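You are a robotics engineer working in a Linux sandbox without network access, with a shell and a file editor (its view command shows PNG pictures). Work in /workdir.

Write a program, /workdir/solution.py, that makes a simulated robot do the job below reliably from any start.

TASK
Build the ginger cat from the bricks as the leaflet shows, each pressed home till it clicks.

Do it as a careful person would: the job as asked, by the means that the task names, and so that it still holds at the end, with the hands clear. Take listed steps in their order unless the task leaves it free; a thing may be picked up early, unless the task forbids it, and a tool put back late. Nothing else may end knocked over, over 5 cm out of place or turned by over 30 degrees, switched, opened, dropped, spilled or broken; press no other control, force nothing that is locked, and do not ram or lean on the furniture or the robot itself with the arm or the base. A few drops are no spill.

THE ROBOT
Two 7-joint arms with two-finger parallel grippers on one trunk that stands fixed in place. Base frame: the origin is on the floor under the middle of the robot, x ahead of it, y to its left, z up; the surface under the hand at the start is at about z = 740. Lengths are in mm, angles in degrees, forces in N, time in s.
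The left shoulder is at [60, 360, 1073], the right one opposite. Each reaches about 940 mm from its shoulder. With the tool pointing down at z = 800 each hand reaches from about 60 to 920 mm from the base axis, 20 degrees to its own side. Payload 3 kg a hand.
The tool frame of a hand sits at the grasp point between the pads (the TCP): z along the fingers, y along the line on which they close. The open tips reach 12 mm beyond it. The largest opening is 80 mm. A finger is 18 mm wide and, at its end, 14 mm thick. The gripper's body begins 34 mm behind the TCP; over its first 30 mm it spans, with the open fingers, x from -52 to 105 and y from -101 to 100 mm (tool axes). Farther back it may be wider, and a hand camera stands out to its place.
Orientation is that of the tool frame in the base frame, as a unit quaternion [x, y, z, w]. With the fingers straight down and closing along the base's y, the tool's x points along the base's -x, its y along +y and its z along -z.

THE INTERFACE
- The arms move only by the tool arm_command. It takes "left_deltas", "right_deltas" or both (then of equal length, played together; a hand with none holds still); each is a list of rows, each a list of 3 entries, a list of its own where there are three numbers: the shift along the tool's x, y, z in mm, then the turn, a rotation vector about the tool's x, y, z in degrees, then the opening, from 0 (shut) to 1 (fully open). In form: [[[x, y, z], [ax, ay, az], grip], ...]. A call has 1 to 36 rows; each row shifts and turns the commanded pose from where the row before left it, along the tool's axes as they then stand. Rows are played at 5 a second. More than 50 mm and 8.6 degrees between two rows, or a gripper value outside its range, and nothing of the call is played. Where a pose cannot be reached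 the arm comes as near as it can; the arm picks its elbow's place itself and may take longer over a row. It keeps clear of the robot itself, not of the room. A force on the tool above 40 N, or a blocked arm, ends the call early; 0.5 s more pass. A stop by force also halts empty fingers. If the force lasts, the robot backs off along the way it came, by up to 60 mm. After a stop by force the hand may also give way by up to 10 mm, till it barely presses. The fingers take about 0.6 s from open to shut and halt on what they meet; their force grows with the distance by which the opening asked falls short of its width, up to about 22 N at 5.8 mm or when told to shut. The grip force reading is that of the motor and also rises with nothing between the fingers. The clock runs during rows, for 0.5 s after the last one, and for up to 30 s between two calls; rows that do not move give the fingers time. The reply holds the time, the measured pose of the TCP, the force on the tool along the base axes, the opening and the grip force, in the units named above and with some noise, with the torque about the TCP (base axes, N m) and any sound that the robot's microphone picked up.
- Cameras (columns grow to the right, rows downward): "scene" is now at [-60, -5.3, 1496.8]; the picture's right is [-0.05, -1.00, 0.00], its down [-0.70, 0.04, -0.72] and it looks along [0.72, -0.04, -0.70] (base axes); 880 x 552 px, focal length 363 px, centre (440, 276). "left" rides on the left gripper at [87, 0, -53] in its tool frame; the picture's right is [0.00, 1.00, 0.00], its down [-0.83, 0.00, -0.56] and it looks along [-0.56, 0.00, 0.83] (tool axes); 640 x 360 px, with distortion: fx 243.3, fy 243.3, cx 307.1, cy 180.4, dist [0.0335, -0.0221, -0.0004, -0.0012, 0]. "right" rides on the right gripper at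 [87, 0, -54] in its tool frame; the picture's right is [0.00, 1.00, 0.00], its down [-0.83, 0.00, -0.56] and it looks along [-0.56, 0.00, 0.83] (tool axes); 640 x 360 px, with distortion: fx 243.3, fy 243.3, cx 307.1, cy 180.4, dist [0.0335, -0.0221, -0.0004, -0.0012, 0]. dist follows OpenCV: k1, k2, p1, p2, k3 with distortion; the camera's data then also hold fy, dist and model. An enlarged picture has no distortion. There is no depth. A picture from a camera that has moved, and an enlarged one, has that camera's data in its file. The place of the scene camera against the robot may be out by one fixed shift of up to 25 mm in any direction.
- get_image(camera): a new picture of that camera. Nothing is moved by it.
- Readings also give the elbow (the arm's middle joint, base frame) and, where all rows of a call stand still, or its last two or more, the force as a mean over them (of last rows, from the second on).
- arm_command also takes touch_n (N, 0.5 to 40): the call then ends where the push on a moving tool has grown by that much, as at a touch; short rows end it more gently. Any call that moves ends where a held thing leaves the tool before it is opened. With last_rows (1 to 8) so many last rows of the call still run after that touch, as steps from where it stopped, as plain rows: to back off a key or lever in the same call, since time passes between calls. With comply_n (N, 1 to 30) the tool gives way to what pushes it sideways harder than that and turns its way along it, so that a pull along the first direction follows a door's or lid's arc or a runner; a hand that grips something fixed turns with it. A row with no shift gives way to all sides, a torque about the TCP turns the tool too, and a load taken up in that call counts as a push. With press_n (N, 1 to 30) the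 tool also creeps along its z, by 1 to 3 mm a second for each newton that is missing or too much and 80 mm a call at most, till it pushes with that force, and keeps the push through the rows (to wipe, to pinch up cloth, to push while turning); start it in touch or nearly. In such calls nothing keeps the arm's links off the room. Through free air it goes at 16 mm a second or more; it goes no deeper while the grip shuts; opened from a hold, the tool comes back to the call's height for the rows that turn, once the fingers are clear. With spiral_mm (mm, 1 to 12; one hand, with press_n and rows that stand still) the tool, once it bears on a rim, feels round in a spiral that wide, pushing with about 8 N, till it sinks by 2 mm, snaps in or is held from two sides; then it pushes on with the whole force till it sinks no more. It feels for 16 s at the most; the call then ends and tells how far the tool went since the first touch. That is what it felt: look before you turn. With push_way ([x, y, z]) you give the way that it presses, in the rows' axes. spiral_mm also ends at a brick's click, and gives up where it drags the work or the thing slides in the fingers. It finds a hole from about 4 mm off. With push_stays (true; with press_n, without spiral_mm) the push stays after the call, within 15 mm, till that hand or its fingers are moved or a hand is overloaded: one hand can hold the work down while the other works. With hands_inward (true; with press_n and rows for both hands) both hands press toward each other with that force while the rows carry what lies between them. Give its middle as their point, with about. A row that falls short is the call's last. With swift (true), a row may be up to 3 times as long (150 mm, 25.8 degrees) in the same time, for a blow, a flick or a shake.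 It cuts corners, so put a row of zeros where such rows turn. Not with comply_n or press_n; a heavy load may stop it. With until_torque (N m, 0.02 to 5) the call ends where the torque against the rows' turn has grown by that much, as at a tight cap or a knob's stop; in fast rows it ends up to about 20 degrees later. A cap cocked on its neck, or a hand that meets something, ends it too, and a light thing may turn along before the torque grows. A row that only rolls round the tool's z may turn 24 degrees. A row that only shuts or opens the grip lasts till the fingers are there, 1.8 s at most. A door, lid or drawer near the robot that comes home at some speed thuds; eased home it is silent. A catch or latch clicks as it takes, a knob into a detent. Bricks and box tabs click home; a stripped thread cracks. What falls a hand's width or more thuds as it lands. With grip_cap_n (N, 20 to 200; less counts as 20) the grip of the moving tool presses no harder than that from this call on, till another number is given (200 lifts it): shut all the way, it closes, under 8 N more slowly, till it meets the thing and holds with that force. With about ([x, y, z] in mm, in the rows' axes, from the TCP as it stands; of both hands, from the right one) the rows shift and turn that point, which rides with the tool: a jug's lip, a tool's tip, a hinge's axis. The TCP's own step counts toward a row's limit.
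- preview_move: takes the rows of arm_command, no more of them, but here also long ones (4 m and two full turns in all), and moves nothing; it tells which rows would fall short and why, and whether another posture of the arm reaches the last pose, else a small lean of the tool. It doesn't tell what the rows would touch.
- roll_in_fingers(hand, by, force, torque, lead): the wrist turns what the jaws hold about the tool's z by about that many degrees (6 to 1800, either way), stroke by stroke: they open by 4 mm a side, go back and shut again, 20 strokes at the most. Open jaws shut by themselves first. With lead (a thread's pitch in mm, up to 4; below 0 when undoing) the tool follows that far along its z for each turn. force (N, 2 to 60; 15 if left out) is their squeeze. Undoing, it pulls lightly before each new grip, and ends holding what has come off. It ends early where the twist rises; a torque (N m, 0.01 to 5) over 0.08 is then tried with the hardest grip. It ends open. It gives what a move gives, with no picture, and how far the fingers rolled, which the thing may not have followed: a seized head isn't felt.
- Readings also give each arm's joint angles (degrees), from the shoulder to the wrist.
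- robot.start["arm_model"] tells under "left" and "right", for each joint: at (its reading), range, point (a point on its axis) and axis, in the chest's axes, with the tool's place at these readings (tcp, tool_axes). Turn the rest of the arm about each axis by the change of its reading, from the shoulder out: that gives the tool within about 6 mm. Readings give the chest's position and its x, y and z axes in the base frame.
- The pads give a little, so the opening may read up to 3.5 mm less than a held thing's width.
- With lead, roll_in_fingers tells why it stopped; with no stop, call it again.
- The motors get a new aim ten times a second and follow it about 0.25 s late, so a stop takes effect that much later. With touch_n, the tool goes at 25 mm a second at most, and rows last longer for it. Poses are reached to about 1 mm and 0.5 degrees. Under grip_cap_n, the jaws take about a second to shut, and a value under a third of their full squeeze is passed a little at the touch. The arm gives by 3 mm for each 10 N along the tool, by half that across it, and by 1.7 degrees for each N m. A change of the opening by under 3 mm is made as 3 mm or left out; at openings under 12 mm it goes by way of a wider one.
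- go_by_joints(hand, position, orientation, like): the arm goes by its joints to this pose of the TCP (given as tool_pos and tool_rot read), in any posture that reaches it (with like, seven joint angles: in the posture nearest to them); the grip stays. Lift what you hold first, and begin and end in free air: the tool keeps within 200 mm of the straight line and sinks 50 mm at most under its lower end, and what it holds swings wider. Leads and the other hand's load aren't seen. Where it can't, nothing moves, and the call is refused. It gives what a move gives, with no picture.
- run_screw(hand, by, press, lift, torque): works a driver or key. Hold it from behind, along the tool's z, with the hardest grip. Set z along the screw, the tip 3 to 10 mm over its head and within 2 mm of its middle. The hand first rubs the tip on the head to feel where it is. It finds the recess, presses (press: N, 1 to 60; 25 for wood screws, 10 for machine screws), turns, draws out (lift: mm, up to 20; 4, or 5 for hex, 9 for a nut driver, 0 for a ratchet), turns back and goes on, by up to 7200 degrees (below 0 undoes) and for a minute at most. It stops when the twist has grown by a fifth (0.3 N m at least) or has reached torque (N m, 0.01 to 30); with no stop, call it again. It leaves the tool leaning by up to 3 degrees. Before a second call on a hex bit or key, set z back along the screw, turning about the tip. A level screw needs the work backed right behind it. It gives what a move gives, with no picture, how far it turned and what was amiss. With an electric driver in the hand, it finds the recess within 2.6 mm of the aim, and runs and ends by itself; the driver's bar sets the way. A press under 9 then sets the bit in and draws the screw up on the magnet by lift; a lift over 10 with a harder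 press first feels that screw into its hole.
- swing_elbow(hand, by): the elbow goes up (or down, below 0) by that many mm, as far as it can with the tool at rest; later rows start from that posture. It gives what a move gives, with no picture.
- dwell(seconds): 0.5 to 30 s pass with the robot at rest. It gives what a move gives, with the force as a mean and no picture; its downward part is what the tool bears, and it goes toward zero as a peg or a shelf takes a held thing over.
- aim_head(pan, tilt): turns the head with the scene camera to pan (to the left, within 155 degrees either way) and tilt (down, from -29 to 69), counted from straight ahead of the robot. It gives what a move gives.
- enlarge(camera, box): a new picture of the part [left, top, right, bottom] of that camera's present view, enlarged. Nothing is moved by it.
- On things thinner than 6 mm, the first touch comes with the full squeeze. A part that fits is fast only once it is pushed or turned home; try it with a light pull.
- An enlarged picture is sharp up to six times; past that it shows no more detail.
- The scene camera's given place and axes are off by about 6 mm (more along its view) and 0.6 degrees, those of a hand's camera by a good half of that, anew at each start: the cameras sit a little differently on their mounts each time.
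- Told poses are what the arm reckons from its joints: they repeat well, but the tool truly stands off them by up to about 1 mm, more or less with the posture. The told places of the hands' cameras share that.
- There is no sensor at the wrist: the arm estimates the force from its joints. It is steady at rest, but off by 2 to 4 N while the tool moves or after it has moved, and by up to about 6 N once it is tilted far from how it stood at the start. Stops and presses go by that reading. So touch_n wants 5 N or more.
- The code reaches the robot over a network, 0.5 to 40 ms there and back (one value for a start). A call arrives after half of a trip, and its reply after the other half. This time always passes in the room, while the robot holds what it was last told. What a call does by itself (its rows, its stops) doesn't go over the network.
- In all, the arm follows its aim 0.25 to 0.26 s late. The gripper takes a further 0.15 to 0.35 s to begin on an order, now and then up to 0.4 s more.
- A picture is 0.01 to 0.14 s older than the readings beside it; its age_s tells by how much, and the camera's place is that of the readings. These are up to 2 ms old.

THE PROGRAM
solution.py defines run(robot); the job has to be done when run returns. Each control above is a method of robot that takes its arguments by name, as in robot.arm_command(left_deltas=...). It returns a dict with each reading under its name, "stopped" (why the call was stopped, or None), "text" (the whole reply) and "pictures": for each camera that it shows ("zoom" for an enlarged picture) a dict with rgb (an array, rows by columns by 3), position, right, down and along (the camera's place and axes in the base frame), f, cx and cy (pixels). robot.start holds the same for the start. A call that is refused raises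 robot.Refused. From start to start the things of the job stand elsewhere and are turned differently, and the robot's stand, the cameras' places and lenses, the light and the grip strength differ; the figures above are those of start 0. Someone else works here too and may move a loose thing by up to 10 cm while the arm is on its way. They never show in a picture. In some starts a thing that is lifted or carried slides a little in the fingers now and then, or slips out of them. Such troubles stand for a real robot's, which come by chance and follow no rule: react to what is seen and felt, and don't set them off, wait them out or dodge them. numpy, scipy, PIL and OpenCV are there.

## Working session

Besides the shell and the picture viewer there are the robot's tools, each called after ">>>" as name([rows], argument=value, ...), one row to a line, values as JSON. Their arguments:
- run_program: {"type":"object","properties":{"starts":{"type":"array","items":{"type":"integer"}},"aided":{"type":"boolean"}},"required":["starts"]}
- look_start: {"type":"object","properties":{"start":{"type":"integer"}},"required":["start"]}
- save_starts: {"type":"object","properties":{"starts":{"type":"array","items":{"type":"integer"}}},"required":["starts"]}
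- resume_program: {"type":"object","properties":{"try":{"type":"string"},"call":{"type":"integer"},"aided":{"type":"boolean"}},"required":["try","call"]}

Start 0 reads:
clock: 0.0
left_tool_pos: [612.7, 258.5, 1075.8]
left_tool_rot: [0.001, 1.0, -0.001, -0.001]
left_force: [0.0, 0.0, 0.0]
left_ft_torque: [0.0, 0.0, 0.0]
left_opening: 80.1
left_grip_force: 0.0
left_joint angles: [7.5, 2.3, 3.0, 115.0, 0.0, 62.8, 10.3]
left_elbow: [153.9, 343.1, 1386.0]
right_tool_pos: [652.1, -224.2, 978.1]
right_tool_rot: [0.0, 1.0, 0.0, 0.0]
right_force: [0.0, 0.0, 0.0]
right_ft_torque: [0.0, 0.0, 0.0]
right_opening: 80.1
right_grip_force: 0.1
right_joint angles: [8.4, 15.8, 4.8, 111.9, -1.7, 52.3, 14.1]
right_elbow: [221.9, -329.0, 1354.9]
chest position: [-0.2, 0.0, 1072.7]
chest axes: [[1.0, -0.0004, 0.0], [0.0004, 1.0, 0.0], [0.0, 0.0, 1.0]]
head pan, tilt: [-2.9, 44.1]
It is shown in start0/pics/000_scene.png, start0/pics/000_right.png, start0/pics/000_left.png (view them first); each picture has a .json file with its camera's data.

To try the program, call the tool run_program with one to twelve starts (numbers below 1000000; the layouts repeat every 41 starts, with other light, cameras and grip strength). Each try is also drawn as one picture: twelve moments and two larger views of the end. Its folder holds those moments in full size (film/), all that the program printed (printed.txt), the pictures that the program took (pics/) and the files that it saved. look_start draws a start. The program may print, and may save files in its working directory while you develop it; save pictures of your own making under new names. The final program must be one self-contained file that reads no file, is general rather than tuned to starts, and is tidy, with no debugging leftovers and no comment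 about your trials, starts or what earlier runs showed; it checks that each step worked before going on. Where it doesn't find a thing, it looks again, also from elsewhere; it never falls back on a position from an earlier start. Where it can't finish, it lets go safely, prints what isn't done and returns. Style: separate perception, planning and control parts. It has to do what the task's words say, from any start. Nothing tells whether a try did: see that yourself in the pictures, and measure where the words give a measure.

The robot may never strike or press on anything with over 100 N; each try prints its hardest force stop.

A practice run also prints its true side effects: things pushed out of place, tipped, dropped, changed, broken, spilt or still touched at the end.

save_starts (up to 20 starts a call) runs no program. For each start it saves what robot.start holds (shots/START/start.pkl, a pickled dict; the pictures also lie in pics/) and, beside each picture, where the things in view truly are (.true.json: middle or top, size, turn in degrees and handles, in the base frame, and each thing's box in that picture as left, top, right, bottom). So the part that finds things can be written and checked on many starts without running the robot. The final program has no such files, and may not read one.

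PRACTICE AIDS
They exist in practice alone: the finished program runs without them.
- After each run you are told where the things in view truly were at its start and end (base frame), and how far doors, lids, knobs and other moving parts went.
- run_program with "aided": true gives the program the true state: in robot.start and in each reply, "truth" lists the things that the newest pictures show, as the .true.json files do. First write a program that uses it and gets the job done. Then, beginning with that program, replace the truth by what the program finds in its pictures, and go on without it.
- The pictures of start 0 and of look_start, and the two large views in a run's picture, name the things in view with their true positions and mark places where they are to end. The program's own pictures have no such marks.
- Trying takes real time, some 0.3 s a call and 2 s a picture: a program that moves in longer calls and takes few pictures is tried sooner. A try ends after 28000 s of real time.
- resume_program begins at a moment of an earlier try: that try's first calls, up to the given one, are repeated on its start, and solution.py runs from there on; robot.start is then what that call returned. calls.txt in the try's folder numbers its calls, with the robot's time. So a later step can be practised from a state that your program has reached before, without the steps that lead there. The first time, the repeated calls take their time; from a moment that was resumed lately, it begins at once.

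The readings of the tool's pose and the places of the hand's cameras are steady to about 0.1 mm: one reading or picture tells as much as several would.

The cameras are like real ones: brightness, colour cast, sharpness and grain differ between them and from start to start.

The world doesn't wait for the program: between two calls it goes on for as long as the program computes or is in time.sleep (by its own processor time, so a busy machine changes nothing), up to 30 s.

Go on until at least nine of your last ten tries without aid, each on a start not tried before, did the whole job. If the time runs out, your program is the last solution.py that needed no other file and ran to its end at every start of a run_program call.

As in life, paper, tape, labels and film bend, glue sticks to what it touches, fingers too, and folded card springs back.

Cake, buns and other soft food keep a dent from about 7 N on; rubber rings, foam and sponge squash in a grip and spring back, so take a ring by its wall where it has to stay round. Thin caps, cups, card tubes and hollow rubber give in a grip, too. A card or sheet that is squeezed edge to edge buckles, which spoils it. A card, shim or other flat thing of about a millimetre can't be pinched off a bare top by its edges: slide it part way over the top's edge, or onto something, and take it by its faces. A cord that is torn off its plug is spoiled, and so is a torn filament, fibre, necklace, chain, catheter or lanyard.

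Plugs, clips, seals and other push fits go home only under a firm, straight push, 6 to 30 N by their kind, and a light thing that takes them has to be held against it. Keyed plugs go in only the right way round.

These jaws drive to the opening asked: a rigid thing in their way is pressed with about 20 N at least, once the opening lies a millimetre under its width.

```bash
cd /workdir; ls -laR . | head -60; cat start0/pics/*.json; nproc; free -g; python3 -V; pip list 2>/dev/null
```

```text
.:
total 16
drwxr-xr-x  4 agent agent 4096 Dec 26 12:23 .
drwxr-xr-x 22 root  root  4096 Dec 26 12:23 ..
drwxr-xr-x  2 agent agent 4096 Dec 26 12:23 pics
drwxr-xr-x  3 agent agent 4096 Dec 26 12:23 start0

./pics:
total 8
drwxr-xr-x 2 agent agent 4096 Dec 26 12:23 .
drwxr-xr-x 4 agent agent 4096 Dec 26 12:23 ..

./start0:
total 12
drwxr-xr-x 3 agent agent 4096 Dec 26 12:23 .
drwxr-xr-x 4 agent agent 4096 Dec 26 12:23 ..
drwxr-xr-x 2 agent agent 4096 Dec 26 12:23 pics

./start0/pics:
total 1388
drwxr-xr-x 2 agent agent   4096 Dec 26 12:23 .
drwxr-xr-x 3 agent agent   4096 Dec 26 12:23 ..
-rw-r--r-- 1 agent agent    275 Jan  1  1970 000_left.json
-rw-r--r-- 1 agent agent 375478 Jan  1  1970 000_left.png
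-rw-r--r-- 1 agent agent    272 Jan  1  1970 000_right.json
-rw-r--r-- 1 agent agent 377627 Jan  1  1970 000_right.png
-rw-r--r-- 1 agent agent    195 Jan  1  1970 000_scene.json
-rw-r--r-- 1 agent agent 640737 Jan  1  1970 000_scene.png
{"position": [526.4, 259.3, 1128.0], "right": [0.0012, 1.0, -0.0012], "down": [0.8279, -0.0003, 0.5608], "along": [0.5608, -0.0017, -0.8279], "f": 243.3, "cx": 307.1, "cy": 180.4, "fy": 243.3, "dist": [0.0335, -0.0221, -0.0004, -0.0012, 0], "model": "radial", "age_s": 0.041}{"position": [566.1, -224.2, 1031.8], "right": [-0.0003, 1.0, 0.0001], "down": [0.8271, 0.0002, 0.562], "along": [0.562, 0.0002, -0.8271], "f": 243.3, "cx": 307.1, "cy": 180.4, "fy": 243.3, "dist": [0.0335, -0.0221, -0.0004, -0.0012, 0], "model": "radial", "age_s": 0.038}{"position": [-60.0, -5.3, 1496.8], "right": [-0.0517, -0.9987, 0.0], "down": [-0.6954, 0.036, -0.7177], "along": [0.7168, -0.0371, -0.6963], "f": 363.3, "cx": 440.0, "cy": 276.0, "age_s": 0.033}2
               total        used        free      shared  buff/cache   available
Mem:               3           0           3           0           0           3
Swap:              0           0           0
Python 3.13.15
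```

View /workdir/start0/pics/000_scene.png

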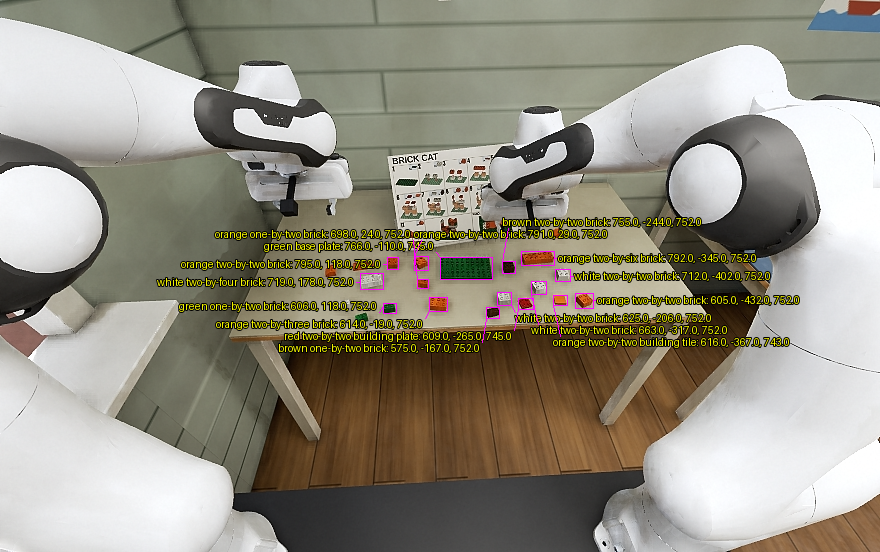

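View /workdir/start0/pics/000_right.png

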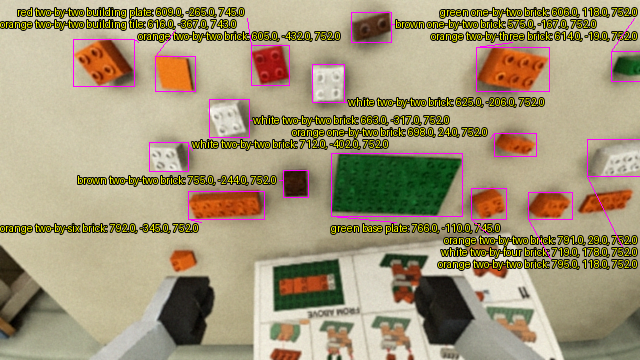

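View /workdir/start0/pics/000_left.png

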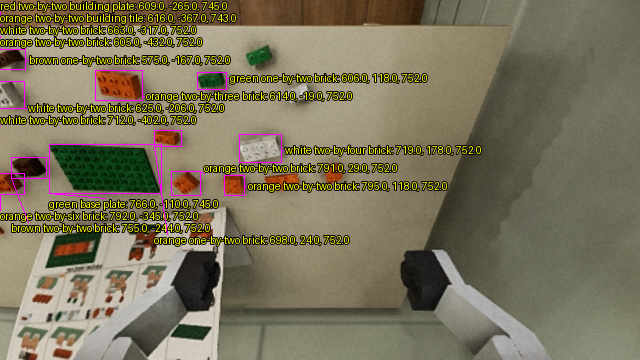

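>>> save_starts(starts=[0,1,2,3,4,5,6,7,8,9,10,11,12,13,14,15,16,17,18,19])

```text
shots/0: start.pkl, pics/000_scene.true.json, pics/000_right.true.json, pics/000_left.true.json
shots/1: start.pkl, pics/000_scene.true.json, pics/000_right.true.json, pics/000_left.true.json
shots/2: start.pkl, pics/000_scene.true.json, pics/000_right.true.json, pics/000_left.true.json
shots/3: start.pkl, pics/000_scene.true.json, pics/000_right.true.json, pics/000_left.true.json
shots/4: start.pkl, pics/000_scene.true.json, pics/000_right.true.json, pics/000_left.true.json
shots/5: start.pkl, pics/000_scene.true.json, pics/000_right.true.json, pics/000_left.true.json
shots/6: start.pkl, pics/000_scene.true.json, pics/000_right.true.json, pics/000_left.true.json
shots/7: start.pkl, pics/000_scene.true.json, pics/000_right.true.json, pics/000_left.true.json
shots/8: start.pkl, pics/000_scene.true.json, pics/000_right.true.json, pics/000_left.true.json
shots/9: start.pkl, pics/000_scene.true.json, pics/000_right.true.json, pics/000_left.true.json
shots/10: start.pkl, pics/000_scene.true.json, pics/000_right.true.json, pics/000_left.true.json
shots/11: start.pkl, pics/000_scene.true.json, pics/000_right.true.json, pics/000_left.true.json
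shots/12: start.pkl, pics/000_scene.true.json, pics/000_right.true.json, pics/000_left.true.json
shots/13: start.pkl, pics/000_scene.true.json, pics/000_right.true.json, pics/000_left.true.json
shots/14: start.pkl, pics/000_scene.true.json, pics/000_right.true.json, pics/000_left.true.json
shots/15: start.pkl, pics/000_scene.true.json, pics/000_right.true.json, pics/000_left.true.json
shots/16: start.pkl, pics/000_scene.true.json, pics/000_right.true.json, pics/000_left.true.json
shots/17: start.pkl, pics/000_scene.true.json, pics/000_right.true.json, pics/000_left.true.json
shots/18: start.pkl, pics/000_scene.true.json, pics/000_right.true.json, pics/000_left.true.json
shots/19: start.pkl, pics/000_scene.true.json, pics/000_right.true.json, pics/000_left.true.json
```

```bash
cd /workdir; python3 -c "
import numpy, scipy, PIL, cv2
print(numpy.__version__, scipy.__version__, PIL.__version__, cv2.__version__)"; python3 -c "import matplotlib; print(matplotlib.__version__)"; python3 -c "import numba"; which gcc g++ cc; ls -R shots | head -30
```

```text
2.3.5 1.16.1 12.3.0 4.12.0
shots:
0
1
10
11
12
13
14
15
16
17
18
19
2
3
4
5
6
7
8
9

shots/0:
pics
start.pkl

shots/0/pics:
000_left.json
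000_left.png
000_left.true.jsonTraceback (most recent call last):
  File "<string>", line 1, in <module>
    import matplotlib; print(matplotlib.__version__)
    ^^^^^^^^^^^^^^^^^
ModuleNotFoundError: No module named 'matplotlib'
Traceback (most recent call last):
  File "<string>", line 1, in <module>
    import numba
ModuleNotFoundError: No module named 'numba'
which: no gcc in (/usr/local/sbin:/usr/local/bin:/usr/sbin:/usr/bin:/sbin:/bin)
which: no g++ in (/usr/local/sbin:/usr/local/bin:/usr/sbin:/usr/bin:/sbin:/bin)
which: no cc in (/usr/local/sbin:/usr/local/bin:/usr/sbin:/usr/bin:/sbin:/bin)
```

```bash
cd /workdir; python3 -c "
import pickle, json
s=pickle.load(open('shots/0/start.pkl','rb'))
for k,v in s.items():
    if k=='pictures':
        for c,p in v.items(): print(c,{a:(b.shape if a=='rgb' else b) for a,b in p.items()})
    else: print(k,repr(v))
print(open('shots/0/pics/000_scene.true.json').read())
"
```

```text
stopped None
text 'clock: 0.0\nleft_tool_pos: [612.7, 258.5, 1075.8]\nleft_tool_rot: [0.001, 1.0, -0.001, -0.001]\nleft_force: [0.0, 0.0, 0.0]\nleft_ft_torque: [0.0, 0.0, 0.0]\nleft_opening: 80.1\nleft_grip_force: 0.0\nleft_joint angles: [7.5, 2.3, 3.0, 115.0, 0.0, 62.8, 10.3]\nleft_elbow: [153.9, 343.1, 1386.0]\nright_tool_pos: [652.1, -224.2, 978.1]\nright_tool_rot: [0.0, 1.0, 0.0, 0.0]\nright_force: [0.0, 0.0, 0.0]\nright_ft_torque: [0.0, 0.0, 0.0]\nright_opening: 80.1\nright_grip_force: 0.1\nright_joint angles: [8.4, 15.8, 4.8, 111.9, -1.7, 52.3, 14.1]\nright_elbow: [221.9, -329.0, 1354.9]\nchest position: [-0.2, 0.0, 1072.7]\nchest axes: [[1.0, -0.0004, 0.0], [0.0004, 1.0, 0.0], [0.0, 0.0, 1.0]]\nhead pan, tilt: [-2.9, 44.1]'
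clock 0.0
left_tool_pos [612.7, 258.5, 1075.8]
left_tool_rot [0.001, 1.0, -0.001, -0.001]
left_force [0.0, 0.0, 0.0]
left_ft_torque [0.0, 0.0, 0.0]
left_opening 80.1
left_grip_force 0.0
left_joint angles [7.5, 2.3, 3.0, 115.0, 0.0, 62.8, 10.3]
left_elbow [153.9, 343.1, 1386.0]
right_tool_pos [652.1, -224.2, 978.1]
right_tool_rot [0.0, 1.0, 0.0, 0.0]
right_force [0.0, 0.0, 0.0]
right_ft_torque [0.0, 0.0, 0.0]
right_opening 80.1
right_grip_force 0.1
right_joint angles [8.4, 15.8, 4.8, 111.9, -1.7, 52.3, 14.1]
right_elbow [221.9, -329.0, 1354.9]
chest position [-0.2, 0.0, 1072.7]
chest axes [[1.0, -0.0004, 0.0], [0.0004, 1.0, 0.0], [0.0, 0.0, 1.0]]
head pan, tilt [-2.9, 44.1]
scene {'position': array([ -60. ,   -5.3, 1496.8]), 'right': array([-0.0517, -0.9987,  0.    ]), 'down': array([-0.6954,  0.036 , -0.7177]), 'along': array([ 0.7168, -0.0371, -0.6963]), 'f': 363.3, 'cx': 440.0, 'cy': 276.0, 'age_s': 0.033, 'rgb': (552, 880, 3)}
right {'position': array([ 566.1, -224.2, 1031.8]), 'right': array([-3.e-04,  1.e+00,  1.e-04]), 'down': array([8.271e-01, 2.000e-04, 5.620e-01]), 'along': array([ 5.620e-01,  2.000e-04, -8.271e-01]), 'f': 243.3, 'cx': 307.1, 'cy': 180.4, 'fy': 243.3, 'dist': array([ 0.0335, -0.0221, -0.0004, -0.0012,  0.    ]), 'model': 'radial', 'age_s': 0.038, 'rgb': (360, 640, 3)}
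left {'position': array([ 526.4,  259.3, 1128. ]), 'right': array([ 0.0012,  1.    , -0.0012]), 'down': array([ 8.279e-01, -3.000e-04,  5.608e-01]), 'along': array([ 0.5608, -0.0017, -0.8279]), 'f': 243.3, 'cx': 307.1, 'cy': 180.4, 'fy': 243.3, 'dist': array([ 0.0335, -0.0221, -0.0004, -0.0012,  0.    ]), 'model': 'radial', 'age_s': 0.041, 'rgb': (360, 640, 3)}
arm_model {'left': {'at': [7.45, 2.26, 2.96, 115.02, -0.05, 62.77, 10.32], 'range': [[-164.0, 164.0], [-99.0, 99.0], [-164.0, 164.0], [6.0, 174.0], [-164.0, 164.0], [-33.0, 179.0], [-209.0, 119.0]], 'point': [[60.0, 360.0, 0.0], [60.0, 360.0, 0.0], [72.3, 358.4, 315.8], [153.4, 343.5, 312.5], [526.2, 274.8, 209.9], [526.2, 274.8, 209.9], [612.7, 258.8, 102.8]], 'axis': [[0.0, 0.0, -1.0], [0.1297, 0.9916, 0.0], [-0.039, 0.0051, -0.9992], [0.1806, 0.9836, -0.002], [-0.874, 0.1615, 0.4583], [0.181, 0.9835, -0.0013], [0.0011, 0.0011, 1.0]], 'slides': [False, False, False, False, False, False, False], 'tcp': [612.6, 258.6, 2.8], 'tool_axes': [[-1.0, 0.0019, 0.0011], [0.0019, 1.0, -0.0011], [-0.0011, -0.0011, -1.0]]}, 'right': {'at': [8.41, 15.82, 4.8, 111.92, -1.65, 52.3, 14.06], 'range': [[-164.0, 164.0], [-99.0, 99.0], [-164.0, 164.0], [6.0, 174.0], [-164.0, 164.0], [-33.0, 179.0], [-209.0, 119.0]], 'point': [[60.0, -360.0, 0.0], [60.0, -360.0, 0.0], [145.2, -347.4, 304.0], [222.5, -329.0, 281.6], [566.8, -245.4, 112.1], [566.8, -245.4, 112.1], [652.2, -224.0, 5.2]], 'axis': [[0.0, 0.0, 1.0], [-0.1462, 0.9893, 0.0], [0.2698, 0.0399, 0.9621], [-0.2254, 0.974, 0.0228], [0.7678, 0.192, -0.6113], [-0.2426, 0.9701, 0.0], [0.0003, 0.0001, -1.0]], 'slides': [False, False, False, False, False, False, False], 'tcp': [652.2, -224.0, -94.8], 'tool_axes': [[-1.0, 0.0004, -0.0003], [0.0004, 1.0, 0.0001], [0.0003, 0.0001, -1.0]]}}
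{"time_s": 0.0, "things": [{"name": "green base plate", "centre": [766.0, -110.0, 745.0], "size": [160.0, 96.0, 11.0], "yaw": -93.0, "tilt": 0, "foot_top_z": [740.0, 751.0], "box": [440, 257, 492, 279]}, {"name": "white two-by-two brick", "centre": [625.0, -206.0, 752.0], "size": [32.0, 32.0, 23.0], "yaw": 93.0, "tilt": 0, "foot_top_z": [740.0, 763.0], "box": [497, 292, 511, 305]}, {"name": "white two-by-two brick", "centre": [712.0, -402.0, 752.0], "size": [32.0, 32.0, 23.0], "yaw": -93.0, "tilt": 0, "foot_top_z": [740.0, 763.0], "box": [555, 269, 570, 281]}, {"name": "orange two-by-two brick", "centre": [605.0, -432.0, 752.0], "size": [32.0, 32.0, 23.0], "yaw": -69.0, "tilt": 0, "foot_top_z": [740.0, 763.0], "box": [575, 293, 593, 308]}, {"name": "orange two-by-two brick", "centre": [791.0, 29.0, 752.0], "size": [32.0, 32.0, 23.0], "yaw": -58.0, "tilt": 0, "foot_top_z": [740.0, 763.0], "box": [414, 256, 428, 270]}, {"name": "orange two-by-six brick", "centre": [792.0, -345.0, 752.0], "size": [96.0, 32.0, 23.0], "yaw": 94.0, "tilt": 0, "foot_top_z": [740.0, 763.0], "box": [521, 251, 554, 265]}, {"name": "orange two-by-three brick", "centre": [614.0, -19.0, 752.0], "size": [48.0, 32.0, 23.0], "yaw": -99.0, "tilt": 0, "foot_top_z": [740.0, 763.0], "box": [429, 297, 447, 311]}, {"name": "brown two-by-two brick", "centre": [755.0, -244.0, 752.0], "size": [32.0, 32.0, 23.0], "yaw": -88.0, "tilt": 0, "foot_top_z": [740.0, 763.0], "box": [502, 261, 515, 273]}, {"name": "white two-by-two brick", "centre": [663.0, -317.0, 752.0], "size": [32.0, 32.0, 23.0], "yaw": 100.0, "tilt": 0, "foot_top_z": [740.0, 763.0], "box": [531, 281, 546, 294]}, {"name": "orange two-by-two building tile", "centre": [616.0, -367.0, 743.0], "size": [32.0, 32.0, 6.0], "yaw": 84.0, "tilt": 0, "foot_top_z":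 [740.0, 746.0], "box": [553, 295, 567, 305]}, {"name": "red two-by-two building plate", "centre": [609.0, -265.0, 745.0], "size": [32.0, 32.0, 11.0], "yaw": -78.0, "tilt": 0, "foot_top_z": [740.0, 751.0], "box": [518, 298, 533, 309]}, {"name": "brown one-by-two brick", "centre": [575.0, -167.0, 752.0], "size": [32.0, 16.0, 23.0], "yaw": -76.0, "tilt": 0, "foot_top_z": [740.0, 763.0], "box": [486, 307, 499, 318]}, {"name": "white two-by-four brick", "centre": [719.0, 178.0, 752.0], "size": [64.0, 32.0, 23.0], "yaw": -78.0, "tilt": 0, "foot_top_z": [740.0, 763.0], "box": [360, 273, 383, 289]}, {"name": "orange one-by-two brick", "centre": [698.0, 24.0, 752.0], "size": [32.0, 16.0, 23.0], "yaw": -101.0, "tilt": 0, "foot_top_z": [740.0, 763.0], "box": [417, 279, 428, 288]}, {"name": "orange two-by-two brick", "centre": [795.0, 118.0, 752.0], "size": [32.0, 32.0, 23.0], "yaw": 87.0, "tilt": 0, "foot_top_z": [740.0, 763.0], "box": [387, 257, 398, 269]}, {"name": "green one-by-two brick", "centre": [606.0, 118.0, 752.0], "size": [32.0, 16.0, 23.0], "yaw": -82.0, "tilt": 0, "foot_top_z": [740.0, 763.0], "box": [383, 303, 396, 313]}]}
```

```bash
cd /workdir; python3 -c "
from PIL import Image
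ims=[Image.open(f'shots/{i}/pics/000_scene.png') for i in range(6)]
W=Image.new('RGB',(880*2,552*3))
for i,m in enumerate(ims): W.paste(m,((i%2)*880,(i//2)*552))
W.save('/tmp/m.png')
"
```

```text
(no output)
```

View /tmp/m.png

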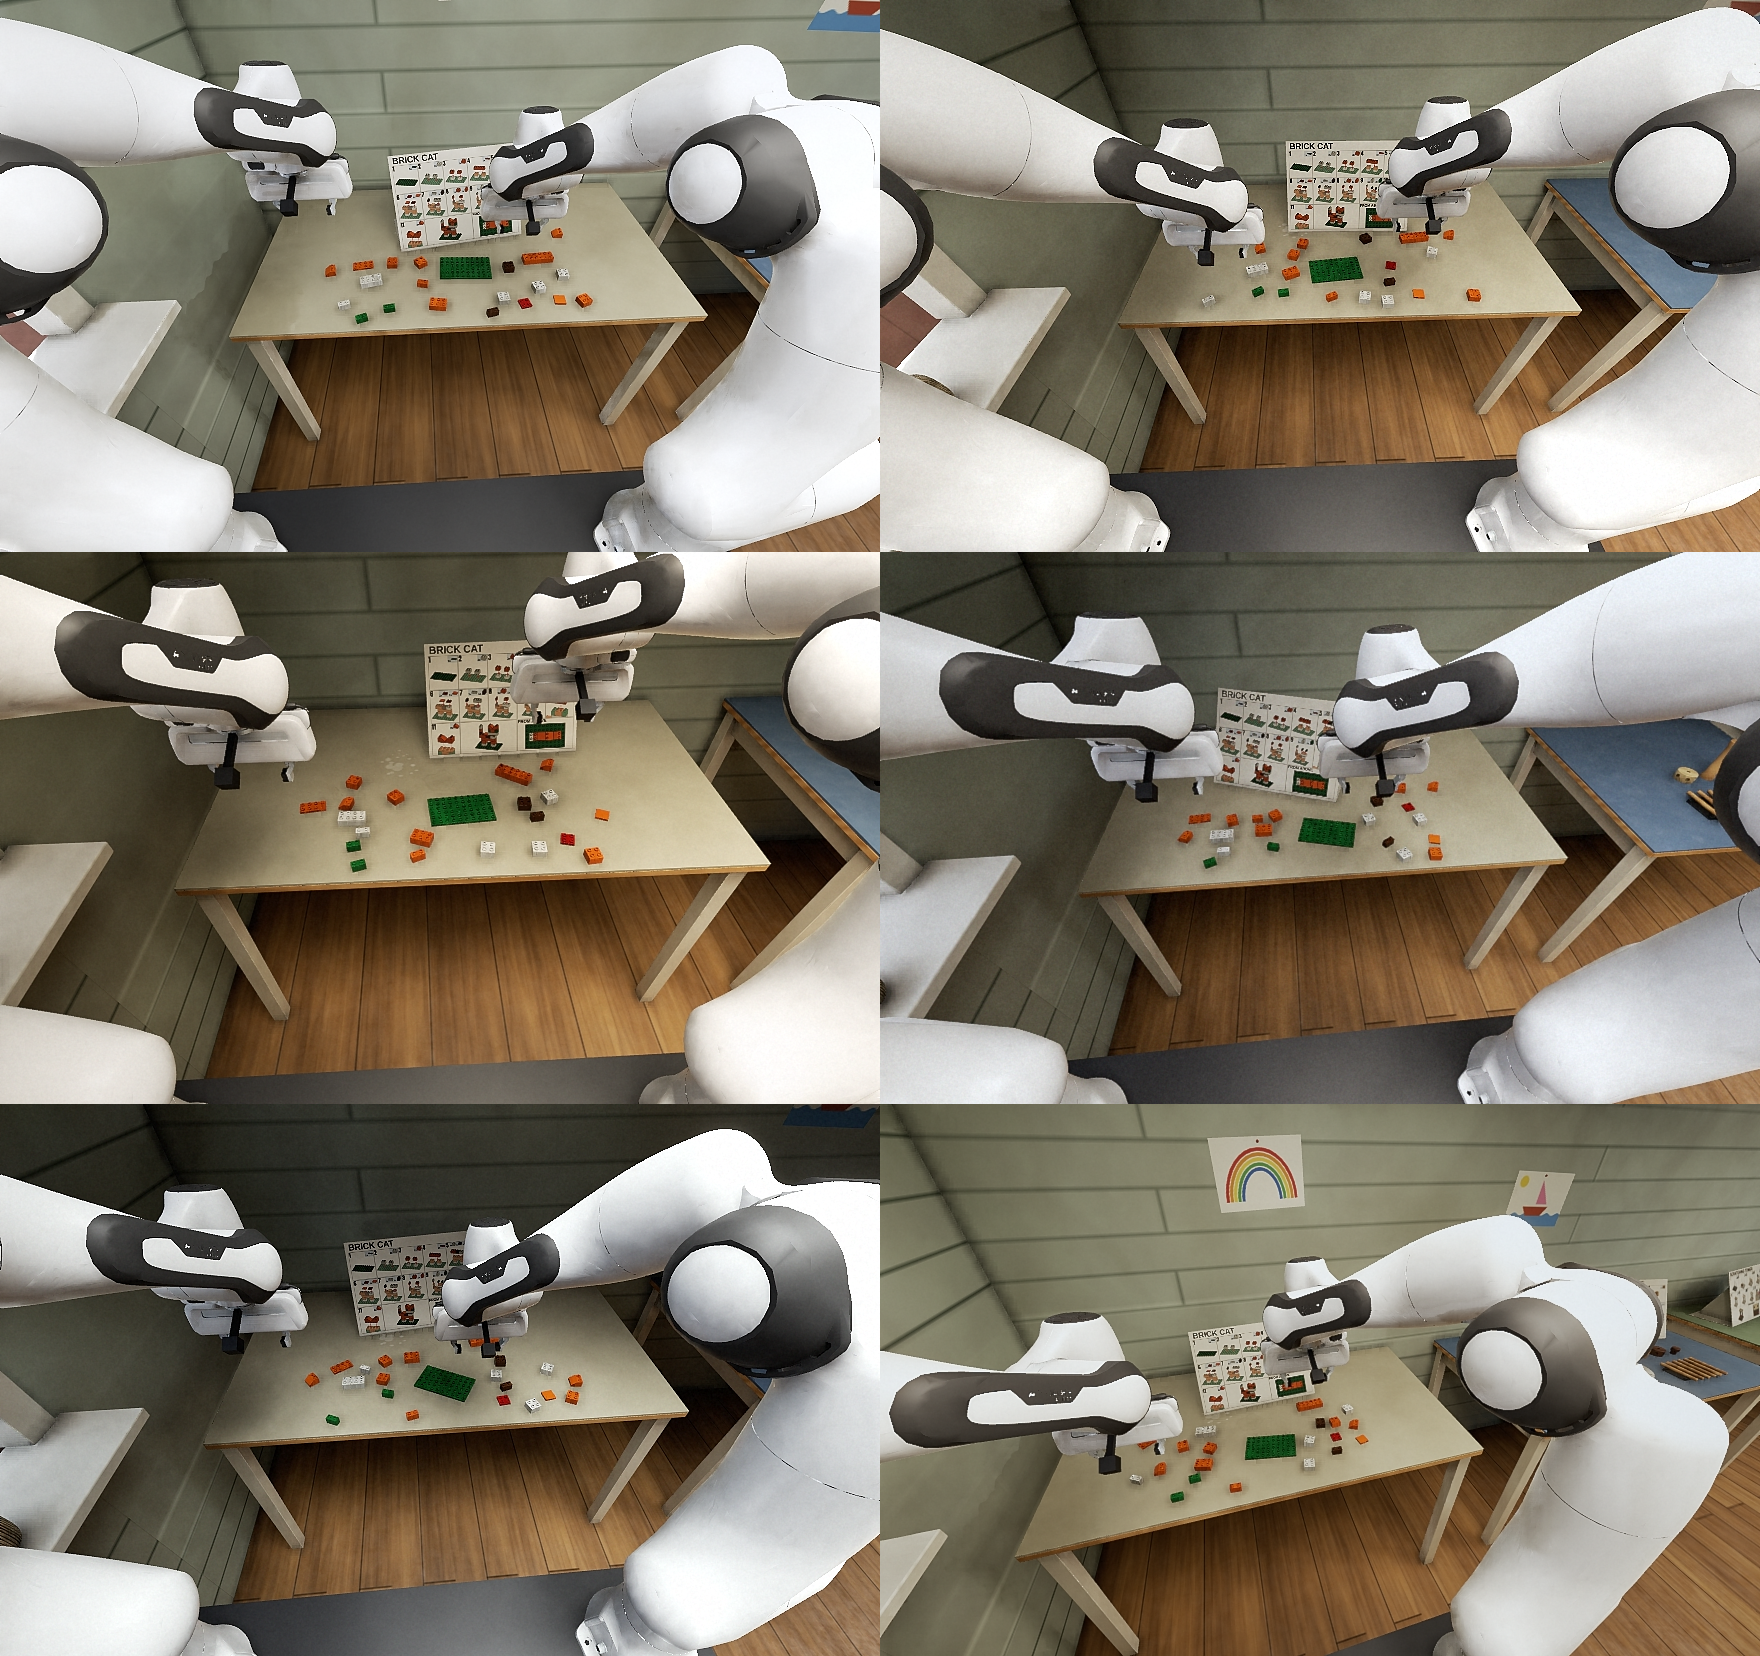

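```bash
cd /workdir; python3 -c "
import pickle, json, collections
for i in range(20):
    th={}
    for c in ['scene','left','right']:
        for t in json.load(open(f'shots/{i}/pics/000_{c}.true.json'))['things']:
            th[(t['name'],tuple(t['centre']))]=t
    s=pickle.load(open(f'shots/{i}/start.pkl','rb'))
    print(i,len(th),s['left_tool_pos'],s['right_tool_pos'],s['head pan, tilt'],s['chest position'],[ (round(s['pictures'][c]['f']),s['pictures'][c]['rgb'].shape[:2]) for c in ['scene','left','right']])
    if i<4:
        for k in sorted(th): 
            t=th[k];print('   ',t['name'],t['centre'],t['size'],t['yaw'],t['foot_top_z'], {a:b for a,b in t.items() if a not in ('name','centre','size','yaw','tilt','foot_top_z','box')})
    else:
        for k in sorted(th):
            t=th[k]
            if 'base' in t['name'] or 'leaf' in t['name']: print('   ',t['name'],t['centre'],t['size'],t['yaw'],t['foot_top_z'])
"
```

```text
0 16 [612.7, 258.5, 1075.8] [652.1, -224.2, 978.1] [-2.9, 44.1] [-0.2, 0.0, 1072.7] [(363, (552, 880)), (243, (360, 640)), (243, (360, 640))]
    brown one-by-two brick [575.0, -167.0, 752.0] [32.0, 16.0, 23.0] -76.0 [740.0, 763.0] {}
    brown two-by-two brick [755.0, -244.0, 752.0] [32.0, 32.0, 23.0] -88.0 [740.0, 763.0] {}
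    green base plate [766.0, -110.0, 745.0] [160.0, 96.0, 11.0] -93.0 [740.0, 751.0] {}
    green one-by-two brick [606.0, 118.0, 752.0] [32.0, 16.0, 23.0] -82.0 [740.0, 763.0] {}
    orange one-by-two brick [698.0, 24.0, 752.0] [32.0, 16.0, 23.0] -101.0 [740.0, 763.0] {}
    orange two-by-six brick [792.0, -345.0, 752.0] [96.0, 32.0, 23.0] 94.0 [740.0, 763.0] {}
    orange two-by-three brick [614.0, -19.0, 752.0] [48.0, 32.0, 23.0] -99.0 [740.0, 763.0] {}
    orange two-by-two brick [605.0, -432.0, 752.0] [32.0, 32.0, 23.0] -69.0 [740.0, 763.0] {}
    orange two-by-two brick [791.0, 29.0, 752.0] [32.0, 32.0, 23.0] -58.0 [740.0, 763.0] {}
    orange two-by-two brick [795.0, 118.0, 752.0] [32.0, 32.0, 23.0] 87.0 [740.0, 763.0] {}
    orange two-by-two building tile [616.0, -367.0, 743.0] [32.0, 32.0, 6.0] 84.0 [740.0, 746.0] {}
    red two-by-two building plate [609.0, -265.0, 745.0] [32.0, 32.0, 11.0] -78.0 [740.0, 751.0] {}
    white two-by-four brick [719.0, 178.0, 752.0] [64.0, 32.0, 23.0] -78.0 [740.0, 763.0] {}
    white two-by-two brick [625.0, -206.0, 752.0] [32.0, 32.0, 23.0] 93.0 [740.0, 763.0] {}
    white two-by-two brick [663.0, -317.0, 752.0] [32.0, 32.0, 23.0] 100.0 [740.0, 763.0] {}
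    white two-by-two brick [712.0, -402.0, 752.0] [32.0, 32.0, 23.0] -93.0 [740.0, 763.0] {}
1 16 [527.0, 200.5, 997.2] [600.5, -250.6, 1002.9] [-1.6, 45.5] [0.1, -0.2, 1073.0] [(346, (552, 880)), (243, (360, 640)), (243, (360, 640))]
    brown one-by-two brick [661.0, -232.0, 752.0] [32.0, 16.0, 23.0] -80.0 [740.0, 763.0] {}
    brown two-by-two brick [870.0, -186.0, 752.0] [32.0, 32.0, 23.0] -64.0 [740.0, 763.0] {}
    green base plate [727.0, -72.0, 745.0] [160.0, 96.0, 11.0] -84.0 [740.0, 751.0] {}
    green one-by-two brick [628.0, 86.0, 752.0] [32.0, 16.0, 23.0] -82.0 [740.0, 763.0] {}
    orange one-by-two brick [608.0, -54.0, 752.0] [32.0, 16.0, 23.0] -64.0 [740.0, 763.0] {}
    orange two-by-six brick [870.0, -353.0, 752.0] [96.0, 32.0, 23.0] 97.0 [740.0, 763.0] {}
    orange two-by-three brick [710.0, 67.0, 752.0] [48.0, 32.0, 23.0] -66.0 [740.0, 763.0] {}
    orange two-by-two brick [599.0, -467.0, 752.0] [32.0, 32.0, 23.0] -97.0 [740.0, 763.0] {}
    orange two-by-two brick [794.0, 60.0, 752.0] [32.0, 32.0, 23.0] -111.0 [740.0, 763.0] {}
    orange two-by-two brick [850.0, 30.0, 752.0] [32.0, 32.0, 23.0] 72.0 [740.0, 763.0] {}
    orange two-by-two building tile [616.0, -311.0, 743.0] [32.0, 32.0, 6.0] 84.0 [740.0, 746.0] {}
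    red two-by-two building plate [739.0, -251.0, 745.0] [32.0, 32.0, 11.0] -104.0 [740.0, 751.0] {}
    white two-by-four brick [728.0, 172.0, 752.0] [64.0, 32.0, 23.0] -71.0 [740.0, 763.0] {}
    white two-by-two brick [583.0, -212.0, 752.0] [32.0, 32.0, 23.0] 90.0 [740.0, 763.0] {}
    white two-by-two brick [602.0, -150.0, 752.0] [32.0, 32.0, 23.0] 79.0 [740.0, 763.0] {}
    white two-by-two brick [790.0, -394.0, 752.0] [32.0, 32.0, 23.0] -112.0 [740.0, 763.0] {}
2 16 [512.9, 266.1, 1055.4] [634.7, -256.6, 1072.0] [-3.0, 44.9] [0.0, 0.2, 1072.9] [(452, (552, 880)), (243, (360, 640)), (243, (360, 640))]
    brown one-by-two brick [708.0, -271.0, 752.0] [32.0, 16.0, 23.0] -83.0 [740.0, 763.0] {}
    brown two-by-two brick [756.0, -249.0, 752.0] [32.0, 32.0, 23.0] -93.0 [740.0, 763.0] {}
    green base plate [750.0, -90.0, 745.0] [160.0, 96.0, 11.0] -86.0 [740.0, 751.0] {}
    green one-by-two brick [576.0, 150.0, 752.0] [32.0, 16.0, 23.0] -74.0 [740.0, 763.0] {}
    orange one-by-two brick [597.0, 20.0, 752.0] [32.0, 16.0, 23.0] -67.0 [740.0, 763.0] {}
    orange two-by-six brick [874.0, -241.0, 752.0] [96.0, 32.0, 23.0] 56.0 [740.0, 763.0] {}
    orange two-by-three brick [652.0, 9.0, 752.0] [48.0, 32.0, 23.0] -112.0 [740.0, 763.0] {}
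    orange two-by-two brick [576.0, -370.0, 752.0] [32.0, 32.0, 23.0] -84.0 [740.0, 763.0] {}
    orange two-by-two brick [799.0, 73.0, 752.0] [32.0, 32.0, 23.0] -50.0 [740.0, 763.0] {}
    orange two-by-two brick [865.0, 184.0, 752.0] [32.0, 32.0, 23.0] 68.0 [740.0, 763.0] {}
    orange two-by-two building tile [712.0, -434.0, 743.0] [32.0, 32.0, 6.0] 66.0 [740.0, 746.0] {}
    red two-by-two building plate [634.0, -329.0, 745.0] [32.0, 32.0, 11.0] -105.0 [740.0, 751.0] {}
    white two-by-four brick [726.0, 177.0, 752.0] [64.0, 32.0, 23.0] -91.0 [740.0, 763.0] {}
    white two-by-two brick [602.0, -254.0, 752.0] [32.0, 32.0, 23.0] 85.0 [740.0, 763.0] {}
    white two-by-two brick [606.0, -138.0, 752.0] [32.0, 32.0, 23.0] 81.0 [740.0, 763.0] {}
    white two-by-two brick [777.0, -316.0, 752.0] [32.0, 32.0, 23.0] -70.0 [740.0, 763.0] {}
3 16 [494.2, 207.0, 1082.9] [506.8, -164.9, 1055.8] [-5.4, 45.1] [0.1, -0.0, 1072.9] [(364, (552, 880)), (243, (360, 640)), (243, (360, 640))]
    brown one-by-two brick [632.0, -274.0, 752.0] [32.0, 16.0, 23.0] -58.0 [740.0, 763.0] {}
    brown two-by-two brick [811.0, -279.0, 752.0] [32.0, 32.0, 23.0] -77.0 [740.0, 763.0] {}
    green base plate [693.0, -109.0, 745.0] [160.0, 96.0, 11.0] -104.0 [740.0, 751.0] {}
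    green one-by-two brick [642.0, 49.0, 752.0] [32.0, 16.0, 23.0] -108.0 [740.0, 763.0] {}
    orange one-by-two brick [760.0, 95.0, 752.0] [32.0, 16.0, 23.0] -88.0 [740.0, 763.0] {}
    orange two-by-six brick [878.0, -340.0, 752.0] [96.0, 32.0, 23.0] 75.0 [740.0, 763.0] {}
    orange two-by-three brick [709.0, 76.0, 752.0] [48.0, 32.0, 23.0] -90.0 [740.0, 763.0] {}
    orange two-by-two brick [578.0, -393.0, 752.0] [32.0, 32.0, 23.0] -95.0 [740.0, 763.0] {}
    orange two-by-two brick [760.0, 170.0, 752.0] [32.0, 32.0, 23.0] 104.0 [740.0, 763.0] {}
    orange two-by-two brick [769.0, 42.0, 752.0] [32.0, 32.0, 23.0] -61.0 [740.0, 763.0] {}
    orange two-by-two building tile [638.0, -412.0, 743.0] [32.0, 32.0, 6.0] 75.0 [740.0, 746.0] {}
    red two-by-two building plate [781.0, -374.0, 745.0] [32.0, 32.0, 11.0] -75.0 [740.0, 751.0] {}
    white two-by-four brick [696.0, 193.0, 752.0] [64.0, 32.0, 23.0] -90.0 [740.0, 763.0] {}
    white two-by-two brick [581.0, -307.0, 752.0] [32.0, 32.0, 23.0] 114.0 [740.0, 763.0] {}
    white two-by-two brick [716.0, -390.0, 752.0] [32.0, 32.0, 23.0] -76.0 [740.0, 763.0] {}
    white two-by-two brick [729.0, -237.0, 752.0] [32.0, 32.0, 23.0] 102.0 [740.0, 763.0] {}
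4 16 [534.0, 286.7, 1057.8] [578.6, -159.3, 977.8] [-4.8, 44.5] [0.0, 0.0, 1073.0] [(368, (552, 880)), (243, (360, 640)), (243, (360, 640))]
    green base plate [704.0, -97.0, 745.0] [160.0, 96.0, 11.0] -118.0 [740.0, 751.0]
5 16 [482.1, 187.2, 1047.4] [600.9, -190.2, 1075.1] [-15.7, 34.3] [-0.1, -0.2, 1072.9] [(334, (552, 880)), (243, (360, 640)), (243, (360, 640))]
    green base plate [731.0, -97.0, 745.0] [160.0, 96.0, 11.0] -100.0 [740.0, 751.0]
6 16 [526.1, 242.4, 1038.2] [588.6, -227.8, 1006.3] [-7.5, 44.9] [-0.1, -0.0, 1073.1] [(357, (552, 880)), (243, (360, 640)), (243, (360, 640))]
    green base plate [695.0, -127.0, 745.0] [160.0, 96.0, 11.0] -105.0 [740.0, 751.0]
7 16 [531.5, 204.0, 984.8] [627.2, -232.9, 1058.6] [-9.5, 45.6] [0.1, 0.1, 1073.1] [(396, (552, 880)), (243, (360, 640)), (243, (360, 640))]
    green base plate [761.0, -134.0, 745.0] [160.0, 96.0, 11.0] -97.0 [740.0, 751.0]
8 16 [549.3, 322.4, 1045.3] [539.1, -195.8, 1025.7] [-8.0, 45.2] [0.0, 0.0, 1073.0] [(392, (552, 880)), (243, (360, 640)), (243, (360, 640))]
    green base plate [758.0, -73.0, 745.0] [160.0, 96.0, 11.0] -63.0 [740.0, 751.0]
9 16 [626.1, 299.4, 1024.1] [512.3, -187.0, 1041.5] [-9.2, 45.1] [0.2, -0.0, 1073.1] [(395, (552, 880)), (243, (360, 640)), (243, (360, 640))]
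    green base plate [749.0, -135.0, 745.0] [160.0, 96.0, 11.0] -111.0 [740.0, 751.0]
10 16 [630.1, 236.1, 1060.9] [586.6, -189.9, 989.0] [-21.6, 51.0] [-0.0, -0.0, 1073.2] [(376, (552, 880)), (243, (360, 640)), (243, (360, 640))]
    green base plate [696.0, -99.0, 745.0] [160.0, 96.0, 11.0] -56.0 [740.0, 751.0]
11 16 [629.8, 282.0, 1051.5] [545.6, -232.0, 1080.8] [-6.2, 43.0] [-0.1, 0.1, 1072.9] [(352, (552, 880)), (243, (360, 640)), (243, (360, 640))]
    green base plate [718.0, -129.0, 745.0] [160.0, 96.0, 11.0] -75.0 [740.0, 751.0]
12 16 [532.6, 226.9, 1052.2] [581.3, -274.5, 1083.5] [-8.0, 44.3] [-0.0, -0.2, 1073.1] [(342, (552, 880)), (243, (360, 640)), (243, (360, 640))]
    green base plate [724.0, -127.0, 745.0] [160.0, 96.0, 11.0] -72.0 [740.0, 751.0]
13 16 [596.4, 354.5, 991.5] [572.3, -193.4, 1061.7] [-8.6, 46.0] [0.0, 0.0, 1073.0] [(332, (552, 880)), (243, (360, 640)), (243, (360, 640))]
    green base plate [740.0, -62.0, 745.0] [160.0, 96.0, 11.0] -84.0 [740.0, 751.0]
14 16 [555.4, 211.8, 995.3] [629.5, -224.9, 979.7] [-9.1, 43.7] [-0.2, -0.1, 1072.9] [(360, (552, 880)), (243, (360, 640)), (243, (360, 640))]
    green base plate [788.0, -127.0, 745.0] [160.0, 96.0, 11.0] -72.0 [740.0, 751.0]
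15 16 [611.1, 239.7, 1057.3] [592.0, -219.3, 1047.4] [-4.1, 43.6] [-0.0, 0.1, 1073.0] [(376, (552, 880)), (243, (360, 640)), (243, (360, 640))]
    green base plate [742.0, -74.0, 745.0] [160.0, 96.0, 11.0] -80.0 [740.0, 751.0]
16 16 [499.3, 184.7, 1001.5] [523.3, -176.9, 1076.7] [-1.0, 44.2] [-0.0, 0.0, 1072.8] [(402, (552, 880)), (243, (360, 640)), (243, (360, 640))]
    green base plate [738.0, -102.0, 745.0] [160.0, 96.0, 11.0] -122.0 [740.0, 751.0]
17 16 [534.5, 243.2, 986.3] [624.9, -255.6, 1024.7] [-0.8, 45.7] [-0.2, -0.1, 1073.2] [(364, (552, 880)), (243, (360, 640)), (243, (360, 640))]
    green base plate [782.0, -136.0, 745.0] [160.0, 96.0, 11.0] -59.0 [740.0, 751.0]
18 16 [502.7, 212.2, 1039.3] [574.5, -188.9, 1034.2] [-2.0, 45.1] [-0.1, -0.2, 1073.3] [(413, (552, 880)), (243, (360, 640)), (243, (360, 640))]
    green base plate [736.0, -111.0, 745.0] [160.0, 96.0, 11.0] -118.0 [740.0, 751.0]
19 16 [493.3, 241.0, 976.1] [597.4, -296.0, 1048.3] [-2.1, 45.8] [0.2, -0.1, 1072.9] [(402, (552, 880)), (243, (360, 640)), (243, (360, 640))]
    green base plate [764.0, -96.0, 745.0] [160.0, 96.0, 11.0] -96.0 [740.0, 751.0]
```

```bash
cd /workdir; cat > solution.py <<'EOF'
import numpy as np
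from scipy.spatial.transform import Rotation as Rot
from PIL import Image

def pose(r, h):
    return np.array(r[h+'_tool_pos'],float), Rot.from_quat(r[h+'_tool_rot'])

def move(robot, r, h, p, R, g=1.0):
    p0,R0 = pose(r,h)
    d = np.array(p)-p0
    rv = (R0.inv()*R).as_rotvec()
    n = int(max(np.ceil(np.linalg.norm(d)/45), np.ceil(np.degrees(np.linalg.norm(rv))/8),1))
    rows=[]
    for i in range(n):
        Ri = R0*Rot.from_rotvec(rv*i/n)
        rows.append([list(Ri.inv().apply(d/n)), list(np.degrees(rv/n)), g])
    r = robot.arm_command(**{h+'_deltas':rows})
    print(r['text'])
    return r

def run(robot):
    r = robot.start
    down = Rot.from_quat([0,1,0,0])
    r = move(robot,r,'right',[600,-450,1000],down)
    print(list(r.keys()), list(r['pictures'].keys()))
    r1 = robot.get_image(camera='scene')
    print(r1['text'], list(r1.keys()))
    z = robot.enlarge(camera='scene', box=[380,135,540,260])
    print(z['text'], {k:(v.shape if k=='rgb' else v) for k,v in z['pictures']['zoom'].items()})
    r = move(robot,r,'right',[760,-120,960],Rot.from_euler('y',-25,degrees=True)*down)
    robot.get_image(camera='right')
    for box in ([160,0,480,180],[160,90,480,270],[160,180,480,360]):
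        z = robot.enlarge(camera='right', box=box)
        print(z['text'], {k:(v.shape if k=='rgb' else v) for k,v in z['pictures']['zoom'].items()})
EOF
```

```text
(no output)
```

>>> run_program(starts=[0], aided=true)

```text
start 0: the program ran to its end; ended at 4 s after 8 calls; force stops 0; side effects: none; picture: runs/002_start0/film.png
truly, at the start (base frame, mm): green base plate middle [766.0, -110.0, 745.0], turned -93.0 degrees; white two-by-two brick middle [625.0, -206.0, 752.0], turned 93.0 degrees; white two-by-two brick middle [712.0, -402.0, 752.0], turned -93.0 degrees; orange two-by-two brick middle [605.0, -432.0, 752.0], turned -69.0 degrees; orange two-by-two brick middle [791.0, 29.0, 752.0], turned -58.0 degrees; orange two-by-six brick middle [792.0, -345.0, 752.0], turned 94.0 degrees; orange two-by-three brick middle [614.0, -19.0, 752.0], turned -99.0 degrees; brown two-by-two brick middle [755.0, -244.0, 752.0], turned -88.0 degrees; white two-by-two brick middle [663.0, -317.0, 752.0], turned 100.0 degrees; orange two-by-two building tile middle [616.0, -367.0, 743.0], turned 84.0 degrees; red two-by-two building plate middle [609.0, -265.0, 745.0], turned -78.0 degrees; brown one-by-two brick middle [575.0, -167.0, 752.0], turned -76.0 degrees; white two-by-four brick middle [719.0, 178.0, 752.0], turned -78.0 degrees; orange one-by-two brick middle [698.0, 24.0, 752.0], turned -101.0 degrees; orange two-by-two brick middle [795.0, 118.0, 752.0], turned 87.0 degrees; green one-by-two brick middle [606.0, 118.0, 752.0], turned -82.0 degrees
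truly, at the end (base frame, mm): green base plate middle [766.0, -110.0, 745.0], turned -93.0 degrees; white two-by-two brick middle [625.0, -206.0, 752.0], turned 93.0 degrees; white two-by-two brick middle [712.0, -402.0, 752.0], turned -93.0 degrees; orange two-by-two brick middle [605.0, -432.0, 752.0], turned -69.0 degrees; orange two-by-two brick middle [791.0, 29.0, 752.0], turned -58.0 degrees; orange two-by-six brick middle [792.0, -345.0, 752.0], turned 94.0 degrees; orange two-by-three brick middle [614.0, -19.0, 752.0], turned -99.0 degrees; brown two-by-two brick middle [755.0, -244.0, 752.0], turned -88.0 degrees; white two-by-two brick middle [663.0, -317.0, 752.0], turned 100.0 degrees; orange two-by-two building tile middle [616.0, -367.0, 743.0], turned 84.0 degrees; red two-by-two building plate middle [609.0, -265.0, 745.0], turned -78.0 degrees; brown one-by-two brick middle [575.0, -167.0, 752.0], turned -76.0 degrees; white two-by-four brick middle [719.0, 178.0, 752.0], turned -78.0 degrees; orange one-by-two brick middle [698.0, 24.0, 752.0], turned -101.0 degrees; orange two-by-two brick middle [795.0, 118.0, 752.0], turned 87.0 degrees; green one-by-two brick middle [606.0, 118.0, 752.0], turned -82.0 degrees
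 'left_tool_pos', 'left_tool_rot', 'left_force', 'left_ft_torque', 'left_opening', 'left_grip_force', 'left_joint angles', 'left_elbow', 'right_tool_pos', 'right_tool_rot', 'right_force', 'right_ft_torque', 'right_opening', 'right_grip_force', 'right_joint angles', 'right_elbow', "right joints allow a turn about the tool's z of", 'chest position', 'chest axes', 'head pan, tilt', 'truth', 'pictures'] []
taken ['stopped', 'text', 'taken', 'truth', 'pictures']
4.42 times; it has an f, cx and cy of its own {'position': array([ -60. ,   -5.2, 1496.8]), 'right': array([-5.140e-02, -9.987e-01,  1.000e-04]), 'down': array([-0.6954,  0.0358, -0.7177]), 'along': array([ 0.7168, -0.0369, -0.6964]), 'f': 1604.2, 'cx': 351.7, 'cy': 622.7, 'age_s': 0.05, 'rgb': (552, 880, 3)}
clock: 4.3
left_tool_pos: [612.7, 259.0, 1075.7]
left_tool_rot: [0.001, 1.0, -0.001, -0.001]
left_force: [2.4, -1.2, -0.6]
left_ft_torque: [0.11, 0.26, 0.27]
left_opening: 80.1
left_grip_force: 0.0
left_joint angles: [7.5, 2.3, 3.0, 115.0, 0.0, 62.8, 10.3]
left_elbow: [153.0, 344.1, 1385.0]
right_tool_pos: [760.1, -119.8, 957.9]
right_tool_rot: [-0.003, 0.976, -0.003, 0.216]
right_force: [-0.7, -0.8, 0.1]
right_ft_torque: [0.15, -0.21, -0.07]
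right_opening: 80.1
right_grip_force: 0.1
right_joint angles: [20.9, 31.0, -1.7, 99.5, -16.8, 27.1, 32.8]
right_elbow: [279.0, -279.0, 1301.0]
right joints allow a turn about the tool's z of: [130.0, -260.0]
chest position: [-0.1, 0.1, 1072.7]
chest axes: [[1.0, 0.0002, -0.0001], [-0.0002, 1.0, -0.0001], [0.0001, 0.0001, 1.0]]
head pan, tilt: [-2.9, 44.1]
2.01 times; it has an f, cx and cy of its own {'position': array([ 659.4, -120.1,  970.5]), 'right': array([-0.0051,  1.    , -0.0083]), 'down': array([0.5141, 0.0097, 0.8577]), 'along': array([ 8.577e-01,  1.000e-04, -5.141e-01]), 'f': 489.4, 'cx': 293.7, 'cy': 359.1, 'age_s': 0.032, 'rgb': (358, 640, 3)}
2.00 times; it has an f, cx and cy of its own {'position': array([ 659.4, -120.2,  970.5]), 'right': array([-0.0051,  1.    , -0.0082]), 'down': array([0.514 , 0.0096, 0.8578]), 'along': array([ 8.578e-01,  2.000e-04, -5.140e-01]), 'f': 486.6, 'cx': 293.9, 'cy': 179.7, 'age_s': 0.018, 'rgb': (358, 640, 3)}
2.01 times; it has an f, cx and cy of its own {'position': array([ 659.4, -120.2,  970.5]), 'right': array([-0.0051,  1.    , -0.0081]), 'down': array([0.5139, 0.0096, 0.8578]), 'along': array([ 8.578e-01,  2.000e-04, -5.139e-01]), 'f': 488.3, 'cx': 293.6, 'cy': 0.7, 'age_s': 0.028, 'rgb': (358, 640, 3)}
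```

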